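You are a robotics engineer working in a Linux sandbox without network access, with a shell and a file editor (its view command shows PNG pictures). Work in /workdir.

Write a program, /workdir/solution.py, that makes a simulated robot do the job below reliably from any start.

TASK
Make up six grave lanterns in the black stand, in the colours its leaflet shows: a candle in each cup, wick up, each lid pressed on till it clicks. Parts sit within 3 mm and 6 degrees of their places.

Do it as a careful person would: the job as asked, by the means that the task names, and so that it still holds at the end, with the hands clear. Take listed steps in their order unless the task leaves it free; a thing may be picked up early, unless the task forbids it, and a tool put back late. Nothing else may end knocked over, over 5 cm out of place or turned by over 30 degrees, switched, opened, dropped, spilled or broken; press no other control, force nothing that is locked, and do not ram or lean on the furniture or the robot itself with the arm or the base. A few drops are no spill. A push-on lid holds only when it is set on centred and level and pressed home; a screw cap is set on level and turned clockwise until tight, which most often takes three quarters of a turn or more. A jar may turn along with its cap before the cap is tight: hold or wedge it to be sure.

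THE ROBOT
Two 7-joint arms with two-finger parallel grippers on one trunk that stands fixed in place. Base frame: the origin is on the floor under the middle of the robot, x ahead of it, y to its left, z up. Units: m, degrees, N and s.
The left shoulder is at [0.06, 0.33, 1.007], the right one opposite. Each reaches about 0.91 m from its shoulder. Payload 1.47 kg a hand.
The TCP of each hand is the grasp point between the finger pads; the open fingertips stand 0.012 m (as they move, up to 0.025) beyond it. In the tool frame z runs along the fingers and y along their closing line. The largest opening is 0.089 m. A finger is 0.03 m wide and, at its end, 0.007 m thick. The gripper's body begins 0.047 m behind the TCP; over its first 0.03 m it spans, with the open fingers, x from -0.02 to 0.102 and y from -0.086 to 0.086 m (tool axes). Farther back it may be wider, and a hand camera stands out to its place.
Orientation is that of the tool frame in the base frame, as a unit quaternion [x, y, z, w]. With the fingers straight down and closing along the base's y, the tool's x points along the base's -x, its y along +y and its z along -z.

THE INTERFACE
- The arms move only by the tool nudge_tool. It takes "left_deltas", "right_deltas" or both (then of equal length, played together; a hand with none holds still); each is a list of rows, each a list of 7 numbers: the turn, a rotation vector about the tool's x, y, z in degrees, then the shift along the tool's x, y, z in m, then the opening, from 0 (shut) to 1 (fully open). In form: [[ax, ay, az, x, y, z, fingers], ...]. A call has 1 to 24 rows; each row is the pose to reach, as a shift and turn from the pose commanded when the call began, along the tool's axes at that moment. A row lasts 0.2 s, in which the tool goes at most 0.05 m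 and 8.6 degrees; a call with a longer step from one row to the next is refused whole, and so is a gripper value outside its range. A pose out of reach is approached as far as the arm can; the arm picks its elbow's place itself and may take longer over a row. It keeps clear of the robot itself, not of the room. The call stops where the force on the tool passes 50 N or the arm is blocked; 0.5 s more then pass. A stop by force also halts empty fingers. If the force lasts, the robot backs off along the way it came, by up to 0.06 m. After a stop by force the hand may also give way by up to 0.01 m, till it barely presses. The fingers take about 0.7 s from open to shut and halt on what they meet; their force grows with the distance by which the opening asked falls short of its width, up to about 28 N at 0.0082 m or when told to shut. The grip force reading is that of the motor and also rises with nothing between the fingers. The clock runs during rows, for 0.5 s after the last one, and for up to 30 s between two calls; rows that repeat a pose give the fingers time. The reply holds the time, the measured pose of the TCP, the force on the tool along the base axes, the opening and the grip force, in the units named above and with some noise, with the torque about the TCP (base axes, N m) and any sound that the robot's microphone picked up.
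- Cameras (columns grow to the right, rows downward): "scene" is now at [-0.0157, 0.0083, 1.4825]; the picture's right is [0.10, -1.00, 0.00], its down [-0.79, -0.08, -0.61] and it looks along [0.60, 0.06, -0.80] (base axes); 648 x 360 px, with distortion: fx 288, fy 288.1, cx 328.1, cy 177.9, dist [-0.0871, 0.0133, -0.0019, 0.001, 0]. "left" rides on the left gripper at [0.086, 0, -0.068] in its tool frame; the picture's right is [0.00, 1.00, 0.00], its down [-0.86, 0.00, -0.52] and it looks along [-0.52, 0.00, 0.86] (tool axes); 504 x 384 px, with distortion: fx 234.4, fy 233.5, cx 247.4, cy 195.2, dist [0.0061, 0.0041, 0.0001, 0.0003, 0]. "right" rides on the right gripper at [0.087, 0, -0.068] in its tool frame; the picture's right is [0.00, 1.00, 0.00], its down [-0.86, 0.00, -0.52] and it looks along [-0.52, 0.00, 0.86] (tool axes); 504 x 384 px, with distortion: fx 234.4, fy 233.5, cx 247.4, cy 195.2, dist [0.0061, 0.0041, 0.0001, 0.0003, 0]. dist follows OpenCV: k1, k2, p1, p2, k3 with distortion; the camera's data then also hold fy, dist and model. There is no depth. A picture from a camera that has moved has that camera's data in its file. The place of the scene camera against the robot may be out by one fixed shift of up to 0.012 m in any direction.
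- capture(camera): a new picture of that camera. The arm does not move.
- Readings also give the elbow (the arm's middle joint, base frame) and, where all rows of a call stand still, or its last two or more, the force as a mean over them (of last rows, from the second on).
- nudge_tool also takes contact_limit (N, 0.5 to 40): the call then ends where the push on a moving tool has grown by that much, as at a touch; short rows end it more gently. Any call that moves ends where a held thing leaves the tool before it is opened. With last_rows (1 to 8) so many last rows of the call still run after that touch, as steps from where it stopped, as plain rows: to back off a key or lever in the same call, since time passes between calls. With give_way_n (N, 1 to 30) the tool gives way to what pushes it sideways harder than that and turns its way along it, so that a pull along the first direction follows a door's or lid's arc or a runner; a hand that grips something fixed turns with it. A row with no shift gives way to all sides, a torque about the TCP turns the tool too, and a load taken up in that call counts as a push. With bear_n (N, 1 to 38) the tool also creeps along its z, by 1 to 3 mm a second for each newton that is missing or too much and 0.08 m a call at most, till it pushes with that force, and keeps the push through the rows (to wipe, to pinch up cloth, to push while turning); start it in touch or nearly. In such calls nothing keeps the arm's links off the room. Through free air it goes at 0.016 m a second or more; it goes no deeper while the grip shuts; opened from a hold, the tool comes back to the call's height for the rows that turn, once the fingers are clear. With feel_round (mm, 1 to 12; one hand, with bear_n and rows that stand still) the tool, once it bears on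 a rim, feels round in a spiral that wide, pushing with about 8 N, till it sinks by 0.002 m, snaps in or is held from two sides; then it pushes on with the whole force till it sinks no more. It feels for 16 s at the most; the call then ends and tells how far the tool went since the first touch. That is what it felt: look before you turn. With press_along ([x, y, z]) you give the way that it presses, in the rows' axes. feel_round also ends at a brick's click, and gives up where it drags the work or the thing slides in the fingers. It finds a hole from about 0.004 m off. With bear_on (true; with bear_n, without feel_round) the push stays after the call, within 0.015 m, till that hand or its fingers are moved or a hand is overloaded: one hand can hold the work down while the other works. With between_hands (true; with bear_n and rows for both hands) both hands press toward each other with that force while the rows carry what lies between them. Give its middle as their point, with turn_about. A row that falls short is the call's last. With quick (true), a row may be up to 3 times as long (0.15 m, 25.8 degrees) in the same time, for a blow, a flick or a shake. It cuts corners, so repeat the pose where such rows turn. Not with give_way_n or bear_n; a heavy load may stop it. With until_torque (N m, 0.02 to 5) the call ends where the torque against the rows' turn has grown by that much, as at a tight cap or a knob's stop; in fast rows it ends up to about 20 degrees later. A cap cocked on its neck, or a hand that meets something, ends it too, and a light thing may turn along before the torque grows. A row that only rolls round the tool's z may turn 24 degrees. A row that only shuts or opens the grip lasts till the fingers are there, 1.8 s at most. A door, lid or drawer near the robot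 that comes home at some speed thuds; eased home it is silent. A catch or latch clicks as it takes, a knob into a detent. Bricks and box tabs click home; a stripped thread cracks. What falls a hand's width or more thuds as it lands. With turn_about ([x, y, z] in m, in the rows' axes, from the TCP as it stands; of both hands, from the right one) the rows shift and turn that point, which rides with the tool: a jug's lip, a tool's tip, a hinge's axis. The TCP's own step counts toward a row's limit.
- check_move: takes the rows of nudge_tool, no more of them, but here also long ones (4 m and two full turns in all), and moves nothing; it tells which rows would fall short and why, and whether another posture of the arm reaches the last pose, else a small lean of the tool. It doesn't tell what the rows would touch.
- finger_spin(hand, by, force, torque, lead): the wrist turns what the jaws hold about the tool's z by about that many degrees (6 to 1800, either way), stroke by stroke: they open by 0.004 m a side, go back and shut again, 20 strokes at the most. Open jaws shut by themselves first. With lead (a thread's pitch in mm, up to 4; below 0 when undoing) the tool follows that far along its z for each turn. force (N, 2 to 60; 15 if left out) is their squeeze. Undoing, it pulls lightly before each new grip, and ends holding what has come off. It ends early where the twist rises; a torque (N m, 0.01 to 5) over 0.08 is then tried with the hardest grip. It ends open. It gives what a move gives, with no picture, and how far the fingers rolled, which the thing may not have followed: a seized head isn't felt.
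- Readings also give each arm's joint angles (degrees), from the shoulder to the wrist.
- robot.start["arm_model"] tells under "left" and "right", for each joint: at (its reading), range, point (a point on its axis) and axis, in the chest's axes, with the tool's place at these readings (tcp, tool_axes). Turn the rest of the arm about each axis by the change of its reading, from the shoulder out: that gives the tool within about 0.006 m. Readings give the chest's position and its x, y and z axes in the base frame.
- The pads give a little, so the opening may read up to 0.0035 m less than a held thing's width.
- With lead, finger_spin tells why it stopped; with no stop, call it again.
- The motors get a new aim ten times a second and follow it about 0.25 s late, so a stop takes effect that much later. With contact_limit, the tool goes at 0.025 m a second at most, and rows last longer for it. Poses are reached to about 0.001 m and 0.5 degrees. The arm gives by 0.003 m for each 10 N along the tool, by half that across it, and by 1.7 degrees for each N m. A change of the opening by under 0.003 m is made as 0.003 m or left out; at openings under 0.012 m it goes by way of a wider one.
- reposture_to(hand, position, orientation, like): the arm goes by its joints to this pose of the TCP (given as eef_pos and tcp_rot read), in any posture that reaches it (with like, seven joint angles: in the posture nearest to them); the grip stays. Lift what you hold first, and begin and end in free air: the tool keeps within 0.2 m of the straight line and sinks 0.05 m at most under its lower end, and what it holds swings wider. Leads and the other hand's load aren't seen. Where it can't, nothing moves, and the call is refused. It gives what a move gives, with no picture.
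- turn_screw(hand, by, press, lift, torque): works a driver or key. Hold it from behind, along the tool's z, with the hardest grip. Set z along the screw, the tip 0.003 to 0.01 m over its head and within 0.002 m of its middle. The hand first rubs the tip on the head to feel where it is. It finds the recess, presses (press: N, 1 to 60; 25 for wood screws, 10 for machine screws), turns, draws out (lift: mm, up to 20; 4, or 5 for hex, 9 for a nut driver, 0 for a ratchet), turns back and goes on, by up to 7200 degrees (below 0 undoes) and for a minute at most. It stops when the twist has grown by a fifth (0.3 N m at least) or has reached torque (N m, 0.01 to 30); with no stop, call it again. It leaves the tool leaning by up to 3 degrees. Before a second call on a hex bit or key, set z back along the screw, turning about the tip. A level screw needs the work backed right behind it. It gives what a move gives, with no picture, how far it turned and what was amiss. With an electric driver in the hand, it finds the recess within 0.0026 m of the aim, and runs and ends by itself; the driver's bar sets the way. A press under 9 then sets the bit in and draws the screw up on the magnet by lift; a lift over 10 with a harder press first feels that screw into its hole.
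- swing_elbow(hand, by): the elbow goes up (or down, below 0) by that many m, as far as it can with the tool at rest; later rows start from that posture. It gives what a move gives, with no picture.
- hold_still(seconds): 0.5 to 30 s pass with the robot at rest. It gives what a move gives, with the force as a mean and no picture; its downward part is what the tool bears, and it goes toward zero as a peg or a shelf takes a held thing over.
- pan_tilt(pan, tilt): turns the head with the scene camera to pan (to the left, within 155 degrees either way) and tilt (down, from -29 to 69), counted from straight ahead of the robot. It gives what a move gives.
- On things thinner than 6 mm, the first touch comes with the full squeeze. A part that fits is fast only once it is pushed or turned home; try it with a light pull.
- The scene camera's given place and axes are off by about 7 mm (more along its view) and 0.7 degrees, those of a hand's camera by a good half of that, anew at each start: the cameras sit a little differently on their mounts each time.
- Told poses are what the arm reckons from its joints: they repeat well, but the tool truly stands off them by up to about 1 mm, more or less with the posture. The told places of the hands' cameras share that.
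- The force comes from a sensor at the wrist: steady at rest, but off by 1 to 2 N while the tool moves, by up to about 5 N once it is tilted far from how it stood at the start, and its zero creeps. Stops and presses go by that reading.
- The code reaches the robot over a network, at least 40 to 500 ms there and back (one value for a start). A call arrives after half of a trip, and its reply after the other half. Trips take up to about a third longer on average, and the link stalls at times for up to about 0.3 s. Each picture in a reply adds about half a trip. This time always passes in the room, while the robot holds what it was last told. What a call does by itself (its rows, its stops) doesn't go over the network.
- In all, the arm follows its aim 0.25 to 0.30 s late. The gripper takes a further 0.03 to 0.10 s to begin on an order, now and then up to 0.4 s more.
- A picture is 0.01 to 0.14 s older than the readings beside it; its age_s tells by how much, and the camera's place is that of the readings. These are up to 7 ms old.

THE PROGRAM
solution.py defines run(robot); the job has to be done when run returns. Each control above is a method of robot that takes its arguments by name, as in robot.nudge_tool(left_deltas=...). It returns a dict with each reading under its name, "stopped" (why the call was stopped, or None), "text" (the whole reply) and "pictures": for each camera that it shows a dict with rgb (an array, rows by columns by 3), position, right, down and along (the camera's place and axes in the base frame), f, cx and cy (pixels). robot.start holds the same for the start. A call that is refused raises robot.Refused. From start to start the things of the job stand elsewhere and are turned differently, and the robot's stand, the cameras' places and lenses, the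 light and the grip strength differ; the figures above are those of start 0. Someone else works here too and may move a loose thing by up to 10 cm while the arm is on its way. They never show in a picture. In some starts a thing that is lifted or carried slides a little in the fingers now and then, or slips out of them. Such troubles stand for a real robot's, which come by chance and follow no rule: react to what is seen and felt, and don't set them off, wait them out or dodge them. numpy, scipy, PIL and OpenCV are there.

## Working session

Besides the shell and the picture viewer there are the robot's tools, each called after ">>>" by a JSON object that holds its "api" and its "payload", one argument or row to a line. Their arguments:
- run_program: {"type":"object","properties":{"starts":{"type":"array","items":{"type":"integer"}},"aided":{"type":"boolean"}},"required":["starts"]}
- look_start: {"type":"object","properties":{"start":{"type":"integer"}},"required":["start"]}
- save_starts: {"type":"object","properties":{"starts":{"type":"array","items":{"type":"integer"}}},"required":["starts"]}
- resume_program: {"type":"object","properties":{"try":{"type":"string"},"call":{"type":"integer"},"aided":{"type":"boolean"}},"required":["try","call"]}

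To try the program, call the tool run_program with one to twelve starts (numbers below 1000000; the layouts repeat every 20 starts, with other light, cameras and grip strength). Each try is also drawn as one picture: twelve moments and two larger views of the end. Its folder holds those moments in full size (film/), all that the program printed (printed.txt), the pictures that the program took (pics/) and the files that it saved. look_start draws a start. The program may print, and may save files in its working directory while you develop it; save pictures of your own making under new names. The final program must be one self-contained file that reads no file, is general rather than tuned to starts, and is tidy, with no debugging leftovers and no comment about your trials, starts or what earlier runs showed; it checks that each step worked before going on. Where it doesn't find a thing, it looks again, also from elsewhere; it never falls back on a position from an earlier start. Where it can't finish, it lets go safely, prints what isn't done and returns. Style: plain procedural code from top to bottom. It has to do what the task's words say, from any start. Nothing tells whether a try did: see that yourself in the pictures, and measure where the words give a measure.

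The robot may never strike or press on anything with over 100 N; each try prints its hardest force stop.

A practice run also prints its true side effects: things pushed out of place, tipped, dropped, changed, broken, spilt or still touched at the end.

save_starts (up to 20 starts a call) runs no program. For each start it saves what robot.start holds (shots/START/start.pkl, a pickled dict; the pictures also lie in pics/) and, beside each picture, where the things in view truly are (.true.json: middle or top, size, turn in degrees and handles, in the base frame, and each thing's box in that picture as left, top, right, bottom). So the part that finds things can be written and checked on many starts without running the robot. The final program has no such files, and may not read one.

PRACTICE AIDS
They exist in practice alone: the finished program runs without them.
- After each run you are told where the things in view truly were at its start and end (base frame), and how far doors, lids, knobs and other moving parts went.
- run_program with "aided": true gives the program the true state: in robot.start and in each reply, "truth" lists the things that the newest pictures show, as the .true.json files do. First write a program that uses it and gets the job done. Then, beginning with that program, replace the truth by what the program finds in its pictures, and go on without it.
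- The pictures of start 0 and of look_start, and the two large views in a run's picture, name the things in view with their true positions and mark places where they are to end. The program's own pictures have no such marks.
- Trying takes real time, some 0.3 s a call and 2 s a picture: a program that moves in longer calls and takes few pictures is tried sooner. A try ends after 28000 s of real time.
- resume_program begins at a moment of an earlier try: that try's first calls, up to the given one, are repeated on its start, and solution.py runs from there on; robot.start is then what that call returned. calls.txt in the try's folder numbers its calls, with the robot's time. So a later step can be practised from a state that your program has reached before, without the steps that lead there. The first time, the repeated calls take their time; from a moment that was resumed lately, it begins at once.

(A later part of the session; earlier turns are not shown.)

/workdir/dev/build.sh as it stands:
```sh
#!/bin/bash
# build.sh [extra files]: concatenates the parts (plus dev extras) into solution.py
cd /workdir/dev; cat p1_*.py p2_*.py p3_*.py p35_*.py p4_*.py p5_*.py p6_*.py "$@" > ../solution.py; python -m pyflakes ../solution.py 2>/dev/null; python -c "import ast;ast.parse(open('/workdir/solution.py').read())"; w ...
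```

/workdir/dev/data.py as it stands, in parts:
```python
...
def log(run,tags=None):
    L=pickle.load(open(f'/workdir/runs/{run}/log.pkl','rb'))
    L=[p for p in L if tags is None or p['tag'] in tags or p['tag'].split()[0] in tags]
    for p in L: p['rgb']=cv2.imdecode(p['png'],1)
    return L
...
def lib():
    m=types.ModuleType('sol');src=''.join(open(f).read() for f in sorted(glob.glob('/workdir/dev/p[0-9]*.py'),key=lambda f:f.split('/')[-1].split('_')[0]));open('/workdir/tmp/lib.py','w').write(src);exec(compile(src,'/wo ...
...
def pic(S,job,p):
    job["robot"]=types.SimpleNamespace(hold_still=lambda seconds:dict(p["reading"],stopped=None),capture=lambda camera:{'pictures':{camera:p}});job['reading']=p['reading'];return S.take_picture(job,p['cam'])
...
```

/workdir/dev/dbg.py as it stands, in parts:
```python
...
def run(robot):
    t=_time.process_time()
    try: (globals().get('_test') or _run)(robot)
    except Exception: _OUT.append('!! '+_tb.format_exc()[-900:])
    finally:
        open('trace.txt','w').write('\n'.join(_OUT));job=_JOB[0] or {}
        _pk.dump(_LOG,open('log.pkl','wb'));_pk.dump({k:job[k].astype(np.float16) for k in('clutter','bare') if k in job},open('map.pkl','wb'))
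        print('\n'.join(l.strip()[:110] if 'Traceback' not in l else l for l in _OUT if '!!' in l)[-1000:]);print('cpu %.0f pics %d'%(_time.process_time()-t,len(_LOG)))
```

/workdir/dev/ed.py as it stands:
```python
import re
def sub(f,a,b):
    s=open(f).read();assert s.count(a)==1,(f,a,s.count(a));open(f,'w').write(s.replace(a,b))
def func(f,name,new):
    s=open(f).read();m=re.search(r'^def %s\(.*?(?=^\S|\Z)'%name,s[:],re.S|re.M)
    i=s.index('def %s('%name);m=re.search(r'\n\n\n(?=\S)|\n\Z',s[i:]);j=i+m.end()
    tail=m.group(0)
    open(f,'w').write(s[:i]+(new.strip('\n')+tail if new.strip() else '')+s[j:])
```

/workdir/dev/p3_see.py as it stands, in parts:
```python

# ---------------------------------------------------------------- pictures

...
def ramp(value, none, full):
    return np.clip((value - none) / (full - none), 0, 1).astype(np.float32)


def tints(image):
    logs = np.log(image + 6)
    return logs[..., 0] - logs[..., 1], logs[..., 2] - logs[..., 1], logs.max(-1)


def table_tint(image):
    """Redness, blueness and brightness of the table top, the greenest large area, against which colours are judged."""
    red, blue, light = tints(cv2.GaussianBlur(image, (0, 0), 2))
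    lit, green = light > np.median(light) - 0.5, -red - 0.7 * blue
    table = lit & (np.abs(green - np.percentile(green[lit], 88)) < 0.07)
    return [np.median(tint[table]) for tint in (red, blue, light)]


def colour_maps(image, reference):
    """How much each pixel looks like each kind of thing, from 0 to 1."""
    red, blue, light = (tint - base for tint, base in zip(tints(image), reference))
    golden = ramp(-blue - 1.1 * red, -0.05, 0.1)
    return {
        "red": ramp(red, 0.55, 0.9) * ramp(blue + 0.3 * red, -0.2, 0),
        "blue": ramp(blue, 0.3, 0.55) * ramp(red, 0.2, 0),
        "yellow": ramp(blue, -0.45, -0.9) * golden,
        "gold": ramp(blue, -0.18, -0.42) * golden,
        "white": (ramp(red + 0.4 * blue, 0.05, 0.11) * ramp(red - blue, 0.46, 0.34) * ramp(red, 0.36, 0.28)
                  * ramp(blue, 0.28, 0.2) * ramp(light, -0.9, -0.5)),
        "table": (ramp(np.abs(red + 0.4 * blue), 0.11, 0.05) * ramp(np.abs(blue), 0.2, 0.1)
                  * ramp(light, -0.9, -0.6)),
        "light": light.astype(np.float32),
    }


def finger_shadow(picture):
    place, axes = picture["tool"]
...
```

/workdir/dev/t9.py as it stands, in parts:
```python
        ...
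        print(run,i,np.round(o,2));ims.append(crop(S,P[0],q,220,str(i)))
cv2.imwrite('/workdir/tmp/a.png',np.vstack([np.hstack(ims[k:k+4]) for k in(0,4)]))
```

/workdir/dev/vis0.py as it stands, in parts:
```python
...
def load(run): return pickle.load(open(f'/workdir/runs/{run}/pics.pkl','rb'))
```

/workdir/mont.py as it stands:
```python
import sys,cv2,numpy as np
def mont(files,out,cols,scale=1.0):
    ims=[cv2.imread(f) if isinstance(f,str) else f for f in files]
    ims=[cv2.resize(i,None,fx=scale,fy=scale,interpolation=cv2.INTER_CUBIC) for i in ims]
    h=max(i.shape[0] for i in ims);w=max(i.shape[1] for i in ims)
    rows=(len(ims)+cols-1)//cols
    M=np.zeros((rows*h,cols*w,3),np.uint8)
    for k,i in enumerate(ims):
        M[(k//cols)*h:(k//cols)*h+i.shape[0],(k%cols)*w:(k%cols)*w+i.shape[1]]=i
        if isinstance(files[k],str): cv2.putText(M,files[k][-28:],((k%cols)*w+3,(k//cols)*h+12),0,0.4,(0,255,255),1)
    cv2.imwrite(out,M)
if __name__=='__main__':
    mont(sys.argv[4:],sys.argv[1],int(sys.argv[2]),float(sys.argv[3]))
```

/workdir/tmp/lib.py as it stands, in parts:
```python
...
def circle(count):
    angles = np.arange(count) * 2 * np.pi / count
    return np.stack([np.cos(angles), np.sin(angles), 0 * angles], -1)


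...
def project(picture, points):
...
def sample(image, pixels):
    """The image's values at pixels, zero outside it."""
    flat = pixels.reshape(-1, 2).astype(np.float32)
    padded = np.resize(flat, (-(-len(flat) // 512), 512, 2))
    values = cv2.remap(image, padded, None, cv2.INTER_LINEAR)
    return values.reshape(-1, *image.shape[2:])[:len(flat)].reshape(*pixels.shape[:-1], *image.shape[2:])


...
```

>>> {"api": "save_starts", "payload": {
  "starts": [140,141,142,143,144,145,146,147,148,149,150,151,152,153,154,155,156,157,158,159]
}}

```text
shots/140: start.pkl, pics/000_scene.true.json, pics/000_right.true.json, pics/000_left.true.json
shots/141: start.pkl, pics/000_scene.true.json, pics/000_right.true.json, pics/000_left.true.json
shots/142: start.pkl, pics/000_scene.true.json, pics/000_right.true.json, pics/000_left.true.json
shots/143: start.pkl, pics/000_scene.true.json, pics/000_right.true.json, pics/000_left.true.json
shots/144: start.pkl, pics/000_scene.true.json, pics/000_right.true.json, pics/000_left.true.json
shots/145: start.pkl, pics/000_scene.true.json, pics/000_right.true.json, pics/000_left.true.json
shots/146: start.pkl, pics/000_scene.true.json, pics/000_right.true.json, pics/000_left.true.json
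shots/147: start.pkl, pics/000_scene.true.json, pics/000_right.true.json, pics/000_left.true.json
shots/148: start.pkl, pics/000_scene.true.json, pics/000_right.true.json, pics/000_left.true.json
shots/149: start.pkl, pics/000_scene.true.json, pics/000_right.true.json, pics/000_left.true.json
shots/150: start.pkl, pics/000_scene.true.json, pics/000_right.true.json, pics/000_left.true.json
shots/151: start.pkl, pics/000_scene.true.json, pics/000_right.true.json, pics/000_left.true.json
shots/152: start.pkl, pics/000_scene.true.json, pics/000_right.true.json, pics/000_left.true.json
shots/153: start.pkl, pics/000_scene.true.json, pics/000_right.true.json, pics/000_left.true.json
shots/154: start.pkl, pics/000_scene.true.json, pics/000_right.true.json, pics/000_left.true.json
shots/155: start.pkl, pics/000_scene.true.json, pics/000_right.true.json, pics/000_left.true.json
shots/156: start.pkl, pics/000_scene.true.json, pics/000_right.true.json, pics/000_left.true.json
shots/157: start.pkl, pics/000_scene.true.json, pics/000_right.true.json, pics/000_left.true.json
shots/158: start.pkl, pics/000_scene.true.json, pics/000_right.true.json, pics/000_left.true.json
shots/159: start.pkl, pics/000_scene.true.json, pics/000_right.true.json, pics/000_left.true.json
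```

>>> {"api": "save_starts", "payload": {
  "starts": [160,161,162,163,164,165,166,167,168,169,170,171,172,173,174,175,176,177,178,179]
}}

```text
shots/160: start.pkl, pics/000_scene.true.json, pics/000_right.true.json, pics/000_left.true.json
shots/161: start.pkl, pics/000_scene.true.json, pics/000_right.true.json, pics/000_left.true.json
shots/162: start.pkl, pics/000_scene.true.json, pics/000_right.true.json, pics/000_left.true.json
shots/163: start.pkl, pics/000_scene.true.json, pics/000_right.true.json, pics/000_left.true.json
shots/164: start.pkl, pics/000_scene.true.json, pics/000_right.true.json, pics/000_left.true.json
shots/165: start.pkl, pics/000_scene.true.json, pics/000_right.true.json, pics/000_left.true.json
shots/166: start.pkl, pics/000_scene.true.json, pics/000_right.true.json, pics/000_left.true.json
shots/167: start.pkl, pics/000_scene.true.json, pics/000_right.true.json, pics/000_left.true.json
shots/168: start.pkl, pics/000_scene.true.json, pics/000_right.true.json, pics/000_left.true.json
shots/169: start.pkl, pics/000_scene.true.json, pics/000_right.true.json, pics/000_left.true.json
shots/170: start.pkl, pics/000_scene.true.json, pics/000_right.true.json, pics/000_left.true.json
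shots/171: start.pkl, pics/000_scene.true.json, pics/000_right.true.json, pics/000_left.true.json
shots/172: start.pkl, pics/000_scene.true.json, pics/000_right.true.json, pics/000_left.true.json
shots/173: start.pkl, pics/000_scene.true.json, pics/000_right.true.json, pics/000_left.true.json
shots/174: start.pkl, pics/000_scene.true.json, pics/000_right.true.json, pics/000_left.true.json
shots/175: start.pkl, pics/000_scene.true.json, pics/000_right.true.json, pics/000_left.true.json
shots/176: start.pkl, pics/000_scene.true.json, pics/000_right.true.json, pics/000_left.true.json
shots/177: start.pkl, pics/000_scene.true.json, pics/000_right.true.json, pics/000_left.true.json
shots/178: start.pkl, pics/000_scene.true.json, pics/000_right.true.json, pics/000_left.true.json
shots/179: start.pkl, pics/000_scene.true.json, pics/000_right.true.json, pics/000_left.true.json
```

```bash
cd /workdir/dev; python - <<'E'
from data import *
S=lib()
L=log('021_start56');job=pickle.loads(L[20]['state']);job['tint']={};P=[pic(S,job,p) for p in L[:18]]
for n,c in((0,(.669,.254)),(4,(.76,.37)),(13,(.414,-.03)),(13,(.51,.288))):
    p=P[n];print(S.sample(p['image'],S.project(p,np.array([*c,.807])+.01*S.circle(3))).round().tolist())
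E
```

```text
[[255.0, 249.0, 217.0], [255.0, 248.0, 216.0], [255.0, 246.0, 213.0]]
[[255.0, 238.0, 207.0], [255.0, 237.0, 205.0], [255.0, 237.0, 206.0]]
[[255.0, 241.0, 208.0], [254.0, 236.0, 203.0], [254.0, 240.0, 207.0]]
[[0.0, 0.0, 0.0], [0.0, 0.0, 0.0], [255.0, 253.0, 218.0]]
```

```bash
cd /workdir/dev; rm -f ../tmp/*.png; python - <<'E'
from ed import *
func('p3_see.py','colour_maps','''
def colour_maps(image, reference):
    """How much each pixel looks like each kind of thing, from 0 to 1; an overexposed one counts as white."""
    red, blue, light = (tint - base for tint, base in zip(tints(image), reference))
    golden = ramp(-blue - 1.1 * red, -0.05, 0.1)
    pale = ramp(red + 0.4 * blue, 0.05, 0.11) * ramp(red - blue, 0.46, 0.34) * ramp(red, 0.36, 0.28)
    green = ramp(np.abs(red + 0.4 * blue), 0.11, 0.05) * ramp(np.abs(blue), 0.2, 0.1)
    glare = ramp(image[..., 0], 243, 251) * ramp(image[..., 2], 170, 195)
    return {
        "red": ramp(red, 0.55, 0.9) * ramp(blue + 0.3 * red, -0.2, 0),
        "blue": ramp(blue, 0.3, 0.55) * ramp(red, 0.2, 0),
        "yellow": ramp(blue, -0.45, -0.9) * golden,
        "gold": ramp(blue, -0.18, -0.42) * golden,
        "white": np.maximum(pale * ramp(blue, 0.28, 0.2) * ramp(light, -0.9, -0.5), glare),
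        "table": green * ramp(light, -0.9, -0.6) * (1 - glare),
        "light": light.astype(np.float32),
    }
''')
from data import *
S=lib();R=[];I={}
for f in glob.glob('/workdir/shots/*/start.pkl'):
    s=int(f.split('/')[3]);d=pickle.load(open(f,'rb'))
    for h in S.HANDS:
        im=np.asarray(d['pictures'][h]['rgb'],np.float32);n=S.table_tint(im);m=cv2.erode(S.colour_maps(cv2.GaussianBlur(im,(0,0),2),n)['table'],np.ones((9,9)))>.9
        g=im.mean(2);e=lambda k:np.percentile(np.hypot(*np.gradient(cv2.GaussianBlur(g,(0,0),k))),99.5)
        R.append((s,h=='left',*n,m.mean(),(im-cv2.GaussianBlur(im,(0,0),2))[m].std(),e(.5)/e(2.5)));I[s,h=='left']=im
R=np.array(R);print(len(R),R.min(0).round(2),R.max(0).round(2),R.std(0).round(3));T=[]
for k in (2,3,4,6,7):
    o=R[:,k].argsort();print(k,R[o[:3]][:,[0,1,k]].round(2).tolist(),R[o[-3:]][:,[0,1,k]].round(2).tolist())
    for i in (o[0],o[-1]):
        im=np.ascontiguousarray(I[R[i,0],R[i,1]][...,::-1].astype(np.uint8));cv2.putText(im,'%d k%d'%(R[i,0],k),(5,30),0,1,(0,255,255),2);T.append(cv2.resize(im,None,fx=.55,fy=.55))
cv2.imwrite('/workdir/tmp/a.png',np.vstack([np.hstack(T[::2]),np.hstack(T[1::2])]))
E
```

```text
204 [ 0.    0.   -0.31 -0.18  4.76  0.1   0.99  1.97] [179.     1.     0.03   0.     5.35   0.33   2.98   3.64] [56.329  0.5    0.032  0.027  0.093  0.046  0.44   0.38 ]
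2 [[171.0, 1.0, -0.31], [131.0, 0.0, -0.22], [165.0, 1.0, -0.2]] [[31.0, 0.0, -0.03], [31.0, 1.0, -0.02], [56.0, 1.0, 0.03]]
3 [[56.0, 1.0, -0.18], [31.0, 1.0, -0.18], [167.0, 1.0, -0.17]] [[136.0, 1.0, -0.04], [136.0, 0.0, -0.03], [171.0, 1.0, 0.0]]
4 [[134.0, 0.0, 4.76], [19.0, 1.0, 4.79], [173.0, 0.0, 4.8]] [[105.0, 1.0, 5.22], [121.0, 0.0, 5.24], [14.0, 1.0, 5.35]]
6 [[120.0, 0.0, 0.99], [6.0, 0.0, 1.11], [112.0, 0.0, 1.11]] [[103.0, 0.0, 2.7], [105.0, 1.0, 2.74], [2.0, 1.0, 2.98]]
7 [[149.0, 0.0, 1.97], [158.0, 0.0, 2.01], [168.0, 0.0, 2.05]] [[124.0, 0.0, 3.6], [16.0, 0.0, 3.64], [107.0, 0.0, 3.64]]
```

View /workdir/tmp/a.png

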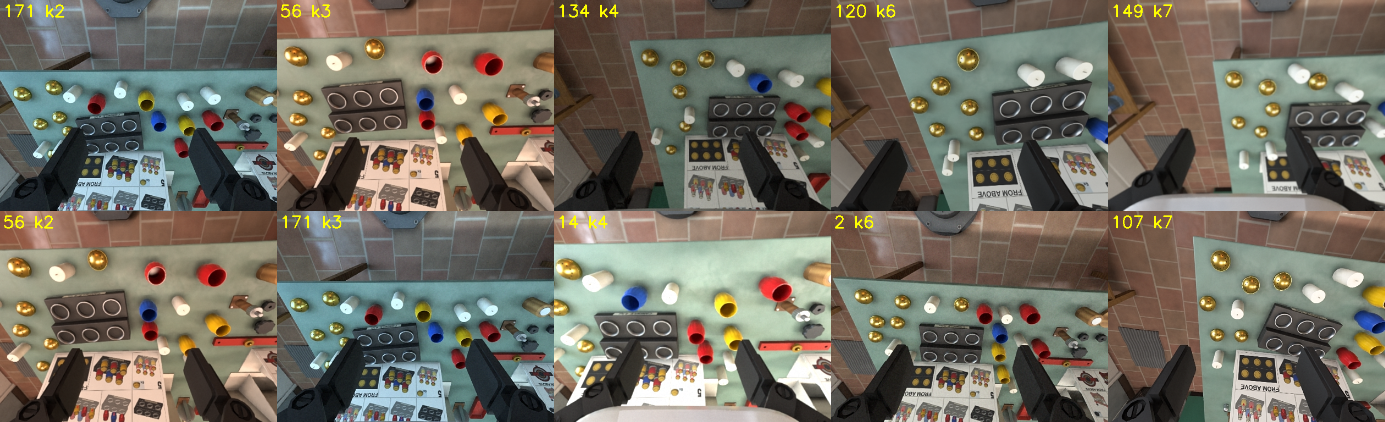

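```bash
cd /workdir/dev; sed -i "s/\[-1000:\])/[-500:])/" dbg.py; sed -i "s/for l in _OUT if '!!' in l)/for l in _OUT if '!!' in l and 'slid' not in l and 'unreach' not in l)/" dbg.py; ./build.sh dbg.py
```

```text
1681 ../solution.py
```

>>> {"api": "run_program", "payload": {
  "starts": [53,56,57,61,171,149,121,134]
}}

```text
start 53: the program ran to its end; ended at 960 s after 676 calls; force stops 0; side effects: none; picture: runs/027_start53/film.png
truly, at the start (base frame, m): lantern stand middle [0.629, 0.1, 0.766], turned -85.0 degrees; red lantern cup middle [0.464, 0.361, 0.772], turned -96.0 degrees; wax candle middle [0.675, 0.412, 0.773], turned -17.0 degrees; blue lantern cup middle [0.481, 0.144, 0.772], turned 50.0 degrees; wax candle middle [0.768, 0.407, 0.773], turned -73.0 degrees; red lantern cup middle [0.473, 0.254, 0.772], turned 47.0 degrees; wax candle middle [0.722, -0.129, 0.773], turned 175.0 degrees; yellow lantern cup middle [0.579, 0.445, 0.772], turned -167.0 degrees; wax candle middle [0.552, -0.133, 0.773], turned 55.0 degrees; red lantern cup middle [0.676, 0.291, 0.772], turned -116.0 degrees; wax candle middle [0.583, 0.346, 0.773], turned 58.0 degrees; yellow lantern cup middle [0.479, 0.47, 0.772], turned 113.0 degrees; wax candle middle [0.561, -0.206, 0.773], turned 127.0 degrees; lantern lid middle [0.479, 0.001, 0.751], turned 152.0 degrees; lantern lid middle [0.632, -0.207, 0.751], turned 95.0 degrees; lantern lid middle [0.468, -0.207, 0.751], turned -28.0 degrees
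truly, at the end (base frame, m): lantern stand middle [0.629, 0.1, 0.766], turned -85.0 degrees; red lantern cup middle [0.662, 0.183, 0.818], turned -164.0 degrees; blue lantern cup middle [0.669, 0.103, 0.818], turned 80.0 degrees; red lantern cup middle [0.677, 0.024, 0.818], turned 51.0 degrees; yellow lantern cup middle [0.583, 0.177, 0.794], turned -161.0 degrees; red lantern cup middle [0.59, 0.097, 0.794], turned -175.0 degrees; yellow lantern cup middle [0.596, 0.017, 0.794], turned 105.0 degrees; lantern lid middle [0.662, 0.183, 0.86], turned 127.0 degrees; lantern lid middle [0.59, 0.097, 0.836], turned 143.0 degrees; lantern lid middle [0.583, 0.177, 0.836], turned -11.0 degrees; lantern lid middle [0.596, 0.017, 0.836], turned 122.0 degrees; lantern lid middle [0.669, 0.103, 0.86], turned 13.0 degrees; lantern lid middle [0.677, 0.024, 0.86], turned 77.0 degrees; press spindle middle [0.572, 0.537, 0.786], turned -89.0 degrees; pressing block middle [0.482, 0.576, 0.768], turned -89.0 degrees; pressing plate middle [0.493, 0.682, 0.759], turned -89.0 degrees
All six lanterns are made up, and each lid clicked.
pick_up  left yellow@(578.3,445.3,736.5) s0.97 [(578.0,445.3,784.1) h13/l5] -> False | !!
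sight -> None | (0.0,0.0,0.0) m0.00/1.00 pic30 !!
cpu 34 pics 100

start 56: the program ran to its end; ended at 1184 s after 655 calls; force stops 0; side effects: none; picture: runs/027_start56/film.png
truly, at the start (base frame, m): lantern stand middle [0.564, 0.009, 0.772], turned -84.0 degrees; red lantern cup middle [0.421, 0.348, 0.778], turned 13.0 degrees; wax candle middle [0.76, 0.37, 0.779], turned 61.0 degrees; blue lantern cup middle [0.523, 0.193, 0.778], turned 95.0 degrees; wax candle middle [0.669, 0.254, 0.779], turned -59.0 degrees; red lantern cup middle [0.416, 0.206, 0.778], turned 110.0 degrees; wax candle middle [0.699, -0.274, 0.779], turned 180.0 degrees; yellow lantern cup middle [0.576, 0.416, 0.778], turned -98.0 degrees; wax candle middle [0.514, -0.286, 0.779], turned 77.0 degrees; red lantern cup middle [0.594, 0.202, 0.778], turned -86.0 degrees; wax candle middle [0.51, 0.288, 0.779], turned 103.0 degrees; yellow lantern cup middle [0.668, 0.34, 0.778], turned -107.0 degrees; wax candle middle [0.414, -0.03, 0.779], turned 100.0 degrees; lantern lid middle [0.534, -0.197, 0.757], turned -39.0 degrees; lantern lid middle [0.409, -0.159, 0.757], turned 45.0 degrees; lantern lid middle [0.389, 0.056, 0.757], turned -133.0 degrees
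truly, at the end (base frame, m): lantern stand middle [0.564, 0.009, 0.772], turned -84.0 degrees; red lantern cup middle [0.612, -0.066, 0.824], turned -54.0 degrees; blue lantern cup middle [0.604, 0.013, 0.824], turned 119.0 degrees; red lantern cup middle [0.596, 0.093, 0.824], turned 93.0 degrees; yellow lantern cup middle [0.533, -0.075, 0.8], turned -118.0 degrees; red lantern cup middle [0.525, 0.005, 0.8], turned -87.0 degrees; yellow lantern cup middle [0.517, 0.085, 0.8], turned -106.0 degrees; lantern lid middle [0.604, 0.013, 0.866], turned -2.0 degrees; lantern lid middle [0.533, -0.075, 0.842], turned 60.0 degrees; lantern lid middle [0.517, 0.085, 0.842], turned -130.0 degrees; lantern lid middle [0.596, 0.093, 0.866], turned 150.0 degrees; lantern lid middle [0.612, -0.066, 0.866], turned 143.0 degrees; lantern lid middle [0.525, 0.005, 0.842], turned -42.0 degrees; press spindle middle [0.513, 0.481, 0.792], turned -88.0 degrees; pressing block middle [0.421, 0.518, 0.774], turned -88.0 degrees; star nut middle [0.521, 0.641, 0.753], turned -88.0 degrees
All six lanterns are made up, and each lid clicked.
lower_in  left (524.3,5.1,765.6) h-35/l10 -> False | !!
pick_up  right gold@(684.3,-167.1,743.2) s0.96 [(683.6,-166.9,769.6) h-15/l10] -> False | !!
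sight -> None | (0.0,0.0,0.0) m0.00/1.00 pic84 !!
pick_up  right gold@(683.5,-166.5,743.2) s0.96 [(682.4,-166.6,770.4) h5/l15] -> False | !!
sight -> None | (0.0,0.0,0.0) m0.00/1.00 pic89 !!
cpu 39 pics 100

start 57: the program ran to its end; ended at 982 s after 671 calls; force stops 0; side effects: none; picture: runs/027_start57/film.png
truly, at the start (base frame, m): lantern stand middle [0.65, 0.013, 0.774], turned -88.0 degrees; red lantern cup middle [0.447, 0.188, 0.779], turned -83.0 degrees; wax candle middle [0.541, 0.302, 0.78], turned 62.0 degrees; blue lantern cup middle [0.676, 0.388, 0.779], turned 76.0 degrees; wax candle middle [0.674, 0.291, 0.78], turned -113.0 degrees; red lantern cup middle [0.548, 0.206, 0.779], turned -77.0 degrees; wax candle middle [0.72, -0.145, 0.78], turned 21.0 degrees; yellow lantern cup middle [0.449, 0.327, 0.779], turned 87.0 degrees; wax candle middle [0.484, -0.253, 0.78], turned 86.0 degrees; red lantern cup middle [0.822, 0.322, 0.779], turned 32.0 degrees; wax candle middle [0.468, 0.073, 0.78], turned -18.0 degrees; yellow lantern cup middle [0.552, 0.386, 0.779], turned -50.0 degrees; wax candle middle [0.461, -0.101, 0.78], turned 90.0 degrees; lantern lid middle [0.467, -0.18, 0.758], turned 91.0 degrees; lantern lid middle [0.48, -0.027, 0.758], turned -83.0 degrees; lantern lid middle [0.54, -0.182, 0.758], turned -8.0 degrees
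truly, at the end (base frame, m): lantern stand middle [0.65, 0.014, 0.774], turned -88.0 degrees; red lantern cup middle [0.687, 0.095, 0.825], turned -112.0 degrees; blue lantern cup middle [0.69, 0.014, 0.825], turned -37.0 degrees; red lantern cup middle [0.693, -0.066, 0.825], turned -154.0 degrees; yellow lantern cup middle [0.613, -0.068, 0.801], turned 61.0 degrees; red lantern cup middle [0.61, 0.012, 0.801], turned 83.0 degrees; yellow lantern cup middle [0.607, 0.092, 0.801], turned -80.0 degrees; lantern lid middle [0.613, -0.068, 0.843], turned 96.0 degrees; lantern lid middle [0.607, 0.092, 0.843], turned -76.0 degrees; lantern lid middle [0.69, 0.014, 0.867], turned -42.0 degrees; lantern lid middle [0.687, 0.095, 0.867], turned 8.0 degrees; lantern lid middle [0.693, -0.066, 0.867], turned -16.0 degrees; lantern lid middle [0.61, 0.012, 0.843], turned 40.0 degrees; press spindle middle [0.532, 0.466, 0.793], turned -86.0 degrees; pressing plate middle [0.444, 0.604, 0.766], turned -86.0 degrees; star nut middle [0.532, 0.626, 0.754], turned -86.0 degrees
All six lanterns are made up, and each lid clicked.
pick_up  left yellow@(551.4,386.2,744.3) s0.92 [(551.0,385.3,793.8) h67/l15] -> False | !!
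pick_up  left yellow@(551.6,385.7,744.3) s0.92 [(551.2,386.1,792.9) h-44/l10] -> False | !!
sight -> None | (0.0,0.0,0.0) m0.00/1.00 pic35 !!
cpu 37 pics 98

start 61: the program ran to its end; ended at 964 s after 659 calls; force stops 0; side effects: none; picture: runs/027_start61/film.png
truly, at the start (base frame, m): lantern stand middle [0.628, 0.06, 0.773], turned -91.0 degrees; red lantern cup middle [0.5, 0.464, 0.779], turned -5.0 degrees; wax candle middle [0.781, 0.395, 0.78], turned -91.0 degrees; blue lantern cup middle [0.544, 0.249, 0.779], turned 11.0 degrees; wax candle middle [0.795, 0.335, 0.78], turned 103.0 degrees; red lantern cup middle [0.484, 0.16, 0.779], turned 74.0 degrees; wax candle middle [0.7, -0.133, 0.78], turned -120.0 degrees; yellow lantern cup middle [0.706, 0.333, 0.779], turned 1.0 degrees; wax candle middle [0.768, -0.217, 0.78], turned 133.0 degrees; red lantern cup middle [0.64, 0.256, 0.779], turned -108.0 degrees; wax candle middle [0.472, 0.082, 0.78], turned 72.0 degrees; yellow lantern cup middle [0.542, 0.352, 0.779], turned -115.0 degrees; wax candle middle [0.482, 0.004, 0.78], turned 111.0 degrees; lantern lid middle [0.439, -0.075, 0.758], turned 43.0 degrees; lantern lid middle [0.461, -0.184, 0.758], turned -98.0 degrees; lantern lid middle [0.53, -0.116, 0.758], turned -98.0 degrees
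truly, at the end (base frame, m): lantern stand middle [0.628, 0.06, 0.773], turned -91.0 degrees; red lantern cup middle [0.587, 0.061, 0.801], turned -28.0 degrees; blue lantern cup middle [0.668, 0.059, 0.825], turned -54.0 degrees; red lantern cup middle [0.666, -0.021, 0.825], turned 73.0 degrees; yellow lantern cup middle [0.59, 0.141, 0.801], turned -19.0 degrees; red lantern cup middle [0.67, 0.138, 0.825], turned -159.0 degrees; yellow lantern cup middle [0.586, -0.019, 0.801], turned -142.0 degrees; lantern lid middle [0.59, 0.141, 0.842], turned 50.0 degrees; lantern lid middle [0.67, 0.138, 0.866], turned -113.0 degrees; lantern lid middle [0.666, -0.021, 0.866], turned -51.0 degrees; lantern lid middle [0.587, 0.061, 0.842], turned -81.0 degrees; lantern lid middle [0.668, 0.059, 0.866], turned -19.0 degrees; lantern lid middle [0.586, -0.019, 0.842], turned 80.0 degrees; pressing block middle [0.512, 0.565, 0.775], turned -94.0 degrees; press spindle middle [0.599, 0.518, 0.793], turned -94.0 degrees; pressing plate middle [0.533, 0.668, 0.766], turned -94.0 degrees
All six lanterns are made up, and each lid clicked.
pick_up  right gold@(622.4,-151.5,743.9) s0.95 [(622.1,-151.6,769.3) h18/l5] -> False | !!
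sight -> None | (0.0,0.0,0.0) m0.00/1.00 pic75 !!
pick_up  right gold@(622.3,-150.3,744.0) s0.95 [(622.0,-150.3,769.3) h-12/l5] -> False | !!
sight -> None | (0.0,0.0,0.0) m0.00/1.00 pic76 !!
cpu 40 pics 99

start 171: the program ran to its end; ended at 944 s after 627 calls; force stops 0; side effects: none; picture: runs/027_start171/film.png
truly, at the start (base frame, m): lantern stand middle [0.655, -0.01, 0.775], turned -83.0 degrees; red lantern cup middle [0.717, 0.276, 0.781], turned 138.0 degrees; wax candle middle [0.48, 0.325, 0.782], turned -141.0 degrees; blue lantern cup middle [0.58, 0.17, 0.781], turned -91.0 degrees; wax candle middle [0.502, 0.25, 0.782], turned -31.0 degrees; red lantern cup middle [0.576, 0.359, 0.781], turned -138.0 degrees; wax candle middle [0.727, -0.23, 0.782], turned -95.0 degrees; yellow lantern cup middle [0.599, 0.273, 0.781], turned -92.0 degrees; wax candle middle [0.735, -0.307, 0.782], turned 95.0 degrees; red lantern cup middle [0.507, -0.038, 0.781], turned -62.0 degrees; wax candle middle [0.459, 0.043, 0.782], turned 167.0 degrees; yellow lantern cup middle [0.496, 0.122, 0.781], turned -66.0 degrees; wax candle middle [0.475, -0.111, 0.782], turned 84.0 degrees; lantern lid middle [0.466, -0.184, 0.76], turned -102.0 degrees; lantern lid middle [0.489, -0.298, 0.76], turned -166.0 degrees; lantern lid middle [0.587, -0.202, 0.76], turned 88.0 degrees
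truly, at the end (base frame, m): lantern stand middle [0.655, -0.01, 0.775], turned -83.0 degrees; red lantern cup middle [0.685, 0.074, 0.827], turned 81.0 degrees; blue lantern cup middle [0.696, -0.005, 0.827], turned -69.0 degrees; wax candle middle [0.697, -0.005, 0.832], turned -13.0 degrees; red lantern cup middle [0.616, -0.014, 0.803], turned 134.0 degrees; yellow lantern cup middle [0.606, 0.064, 0.803], turned -121.0 degrees; red lantern cup middle [0.705, -0.084, 0.827], turned -75.0 degrees; yellow lantern cup middle [0.626, -0.095, 0.803], turned -91.0 degrees; lantern lid middle [0.685, 0.074, 0.868], turned -122.0 degrees; lantern lid middle [0.606, 0.064, 0.844], turned -124.0 degrees; lantern lid middle [0.616, -0.014, 0.844], turned 114.0 degrees; lantern lid middle [0.696, -0.005, 0.868], turned -31.0 degrees; lantern lid middle [0.626, -0.095, 0.844], turned -20.0 degrees; lantern lid middle [0.705, -0.084, 0.868], turned -38.0 degrees; pressing plate middle [0.495, 0.589, 0.768], turned -89.0 degrees; pressing block middle [0.483, 0.484, 0.777], turned -89.0 degrees
All six lanterns are made up, and each lid clicked.

cpu 39 pics 93

start 149: the program ran to its end; ended at 968 s after 632 calls; force stops 0; side effects: none; picture: runs/027_start149/film.png
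truly, at the start (base frame, m): lantern stand middle [0.615, 0.087, 0.771], turned -88.0 degrees; red lantern cup middle [0.453, 0.488, 0.777], turned -137.0 degrees; wax candle middle [0.613, 0.247, 0.778], turned 155.0 degrees; blue lantern cup middle [0.55, 0.273, 0.777], turned -88.0 degrees; wax candle middle [0.442, 0.253, 0.778], turned -178.0 degrees; red lantern cup middle [0.456, 0.342, 0.777], turned 48.0 degrees; wax candle middle [0.728, -0.085, 0.778], turned -16.0 degrees; yellow lantern cup middle [0.628, 0.441, 0.777], turned -134.0 degrees; wax candle middle [0.781, -0.188, 0.778], turned -76.0 degrees; red lantern cup middle [0.802, 0.413, 0.777], turned -156.0 degrees; wax candle middle [0.484, 0.107, 0.778], turned -172.0 degrees; yellow lantern cup middle [0.645, 0.355, 0.777], turned -172.0 degrees; wax candle middle [0.43, -0.045, 0.778], turned -80.0 degrees; lantern lid middle [0.481, -0.117, 0.756], turned 95.0 degrees; lantern lid middle [0.456, -0.216, 0.756], turned -67.0 degrees; lantern lid middle [0.56, -0.092, 0.756], turned -79.0 degrees
truly, at the end (base frame, m): lantern stand middle [0.615, 0.087, 0.771], turned -88.0 degrees; red lantern cup middle [0.576, 0.086, 0.799], turned -156.0 degrees; blue lantern cup middle [0.655, 0.088, 0.823], turned -145.0 degrees; red lantern cup middle [0.657, 0.008, 0.823], turned -12.0 degrees; yellow lantern cup middle [0.573, 0.165, 0.799], turned -133.0 degrees; red lantern cup middle [0.653, 0.168, 0.823], turned 154.0 degrees; yellow lantern cup middle [0.578, 0.006, 0.799], turned 175.0 degrees; lantern lid middle [0.653, 0.168, 0.864], turned 77.0 degrees; lantern lid middle [0.573, 0.165, 0.84], turned -51.0 degrees; lantern lid middle [0.657, 0.008, 0.864], turned -66.0 degrees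; lantern lid middle [0.655, 0.088, 0.864], turned -63.0 degrees; lantern lid middle [0.578, 0.006, 0.84], turned -39.0 degrees; lantern lid middle [0.576, 0.086, 0.84], turned -36.0 degrees; press spindle middle [0.547, 0.53, 0.791], turned -88.0 degrees; pressing block middle [0.456, 0.568, 0.773], turned -88.0 degrees; pressing plate middle [0.466, 0.673, 0.764], turned -88.0 degrees
All six lanterns are made up, and each lid clicked.

cpu 36 pics 93

start 121: the program ran to its end; ended at 970 s after 627 calls; force stops 0; side effects: none; picture: runs/027_start121/film.png
truly, at the start (base frame, m): lantern stand middle [0.628, 0.06, 0.76], turned -91.0 degrees; red lantern cup middle [0.5, 0.464, 0.766], turned -5.0 degrees; wax candle middle [0.781, 0.395, 0.767], turned -91.0 degrees; blue lantern cup middle [0.544, 0.249, 0.766], turned 11.0 degrees; wax candle middle [0.795, 0.335, 0.767], turned 103.0 degrees; red lantern cup middle [0.484, 0.16, 0.766], turned 74.0 degrees; wax candle middle [0.7, -0.133, 0.767], turned -120.0 degrees; yellow lantern cup middle [0.706, 0.333, 0.766], turned 1.0 degrees; wax candle middle [0.768, -0.217, 0.767], turned 133.0 degrees; red lantern cup middle [0.64, 0.256, 0.766], turned -108.0 degrees; wax candle middle [0.472, 0.082, 0.767], turned 72.0 degrees; yellow lantern cup middle [0.542, 0.352, 0.766], turned -115.0 degrees; wax candle middle [0.482, 0.004, 0.767], turned 111.0 degrees; lantern lid middle [0.439, -0.075, 0.745], turned 43.0 degrees; lantern lid middle [0.461, -0.184, 0.745], turned -98.0 degrees; lantern lid middle [0.53, -0.116, 0.745], turned -98.0 degrees
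truly, at the end (base frame, m): lantern stand middle [0.628, 0.06, 0.76], turned -91.0 degrees; red lantern cup middle [0.588, 0.061, 0.788], turned -28.0 degrees; blue lantern cup middle [0.668, 0.058, 0.812], turned -52.0 degrees; red lantern cup middle [0.666, -0.021, 0.812], turned 72.0 degrees; yellow lantern cup middle [0.59, 0.141, 0.788], turned -19.0 degrees; red lantern cup middle [0.67, 0.138, 0.812], turned -158.0 degrees; yellow lantern cup middle [0.587, -0.019, 0.788], turned -141.0 degrees; lantern lid middle [0.668, 0.058, 0.853], turned 27.0 degrees; lantern lid middle [0.67, 0.138, 0.853], turned -114.0 degrees; lantern lid middle [0.587, -0.019, 0.829], turned -112.0 degrees; lantern lid middle [0.666, -0.021, 0.853], turned -51.0 degrees; lantern lid middle [0.59, 0.141, 0.829], turned -46.0 degrees; lantern lid middle [0.588, 0.061, 0.829], turned 76.0 degrees; pressing block middle [0.512, 0.565, 0.762], turned -94.0 degrees; press spindle middle [0.599, 0.518, 0.779], turned -94.0 degrees; pressing plate middle [0.533, 0.668, 0.753], turned -94.0 degrees
All six lanterns are made up, and each lid clicked.

cpu 34 pics 93

start 134: the program ran to its end; ended at 1141 s after 611 calls; force stops 0; side effects: none; picture: runs/027_start134/film.png
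truly, at the start (base frame, m): lantern stand middle [0.634, -0.072, 0.773], turned -89.0 degrees; red lantern cup middle [0.466, 0.297, 0.779], turned 173.0 degrees; wax candle middle [0.815, 0.215, 0.78], turned 93.0 degrees; blue lantern cup middle [0.492, -0.05, 0.779], turned 32.0 degrees; wax candle middle [0.733, 0.232, 0.78], turned -95.0 degrees; red lantern cup middle [0.6, 0.109, 0.779], turned 150.0 degrees; wax candle middle [0.719, -0.394, 0.78], turned 85.0 degrees; yellow lantern cup middle [0.51, 0.184, 0.779], turned -100.0 degrees; wax candle middle [0.616, -0.264, 0.78], turned -87.0 degrees; red lantern cup middle [0.686, 0.142, 0.779], turned -10.0 degrees; wax candle middle [0.48, 0.042, 0.78], turned -102.0 degrees; yellow lantern cup middle [0.623, 0.225, 0.779], turned -108.0 degrees; wax candle middle [0.449, -0.13, 0.78], turned 20.0 degrees; lantern lid middle [0.429, -0.213, 0.758], turned -75.0 degrees; lantern lid middle [0.425, -0.383, 0.758], turned -3.0 degrees; lantern lid middle [0.537, -0.298, 0.758], turned 83.0 degrees
truly, at the end (base frame, m): lantern stand middle [0.634, -0.072, 0.773], turned -89.0 degrees; red lantern cup middle [0.673, 0.009, 0.825], turned -175.0 degrees; blue lantern cup middle [0.674, -0.071, 0.825], turned 130.0 degrees; wax candle middle [0.673, -0.072, 0.83], turned -120.0 degrees; red lantern cup middle [0.676, -0.151, 0.825], turned 48.0 degrees; yellow lantern cup middle [0.596, -0.152, 0.801], turned -131.0 degrees; red lantern cup middle [0.594, -0.072, 0.801], turned -61.0 degrees; yellow lantern cup middle [0.592, 0.008, 0.801], turned -111.0 degrees; lantern lid middle [0.594, -0.072, 0.843], turned -56.0 degrees; lantern lid middle [0.592, 0.008, 0.843], turned 48.0 degrees; lantern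 lid middle [0.596, -0.152, 0.843], turned 117.0 degrees; lantern lid middle [0.673, 0.009, 0.867], turned -23.0 degrees; lantern lid middle [0.674, -0.071, 0.867], turned 37.0 degrees; lantern lid middle [0.676, -0.151, 0.867], turned -137.0 degrees; star nut middle [0.533, 0.527, 0.754], turned -89.0 degrees; pressing plate middle [0.443, 0.51, 0.766], turned -89.0 degrees
All six lanterns are made up, and each lid clicked.

cpu 39 pics 93
```

```bash
cd /workdir/dev; ls; cat build.sh; wc -l p*.py
```

```text
brief.sh
build.sh
data.py
dbg.py
e1.py
e2.py
e3.py
e4.py
e5.py
ed.py
lib0.py
old
p1_head.py
p2_move.py
p35_parts.py
p3_see.py
p4_plan.py
p5_round.py
p6_job.py
sw.py
t1.py
t10.py
t11.py
t12.py
t2.py
t3.py
t4.py
t5.py
t6.py
t7.py
t8.py
t9.py
vis0.py
x1.py
x2.py
x3.py
x4.py
x5.py
#!/bin/bash
# build.sh [extra files]: concatenates the parts (plus dev extras) into solution.py
cd /workdir/dev; cat p1_*.py p2_*.py p3_*.py p35_*.py p4_*.py p5_*.py p6_*.py "$@" > ../solution.py; python -m pyflakes ../solution.py 2>/dev/null; python -c "import ast;ast.parse(open('/workdir/solution.py').read())"; wc -l ../solution.py
   47 p1_head.py
  194 p2_move.py
  288 p35_parts.py
  256 p3_see.py
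  227 p4_plan.py
  140 p5_round.py
  426 p6_job.py
 1578 total
```

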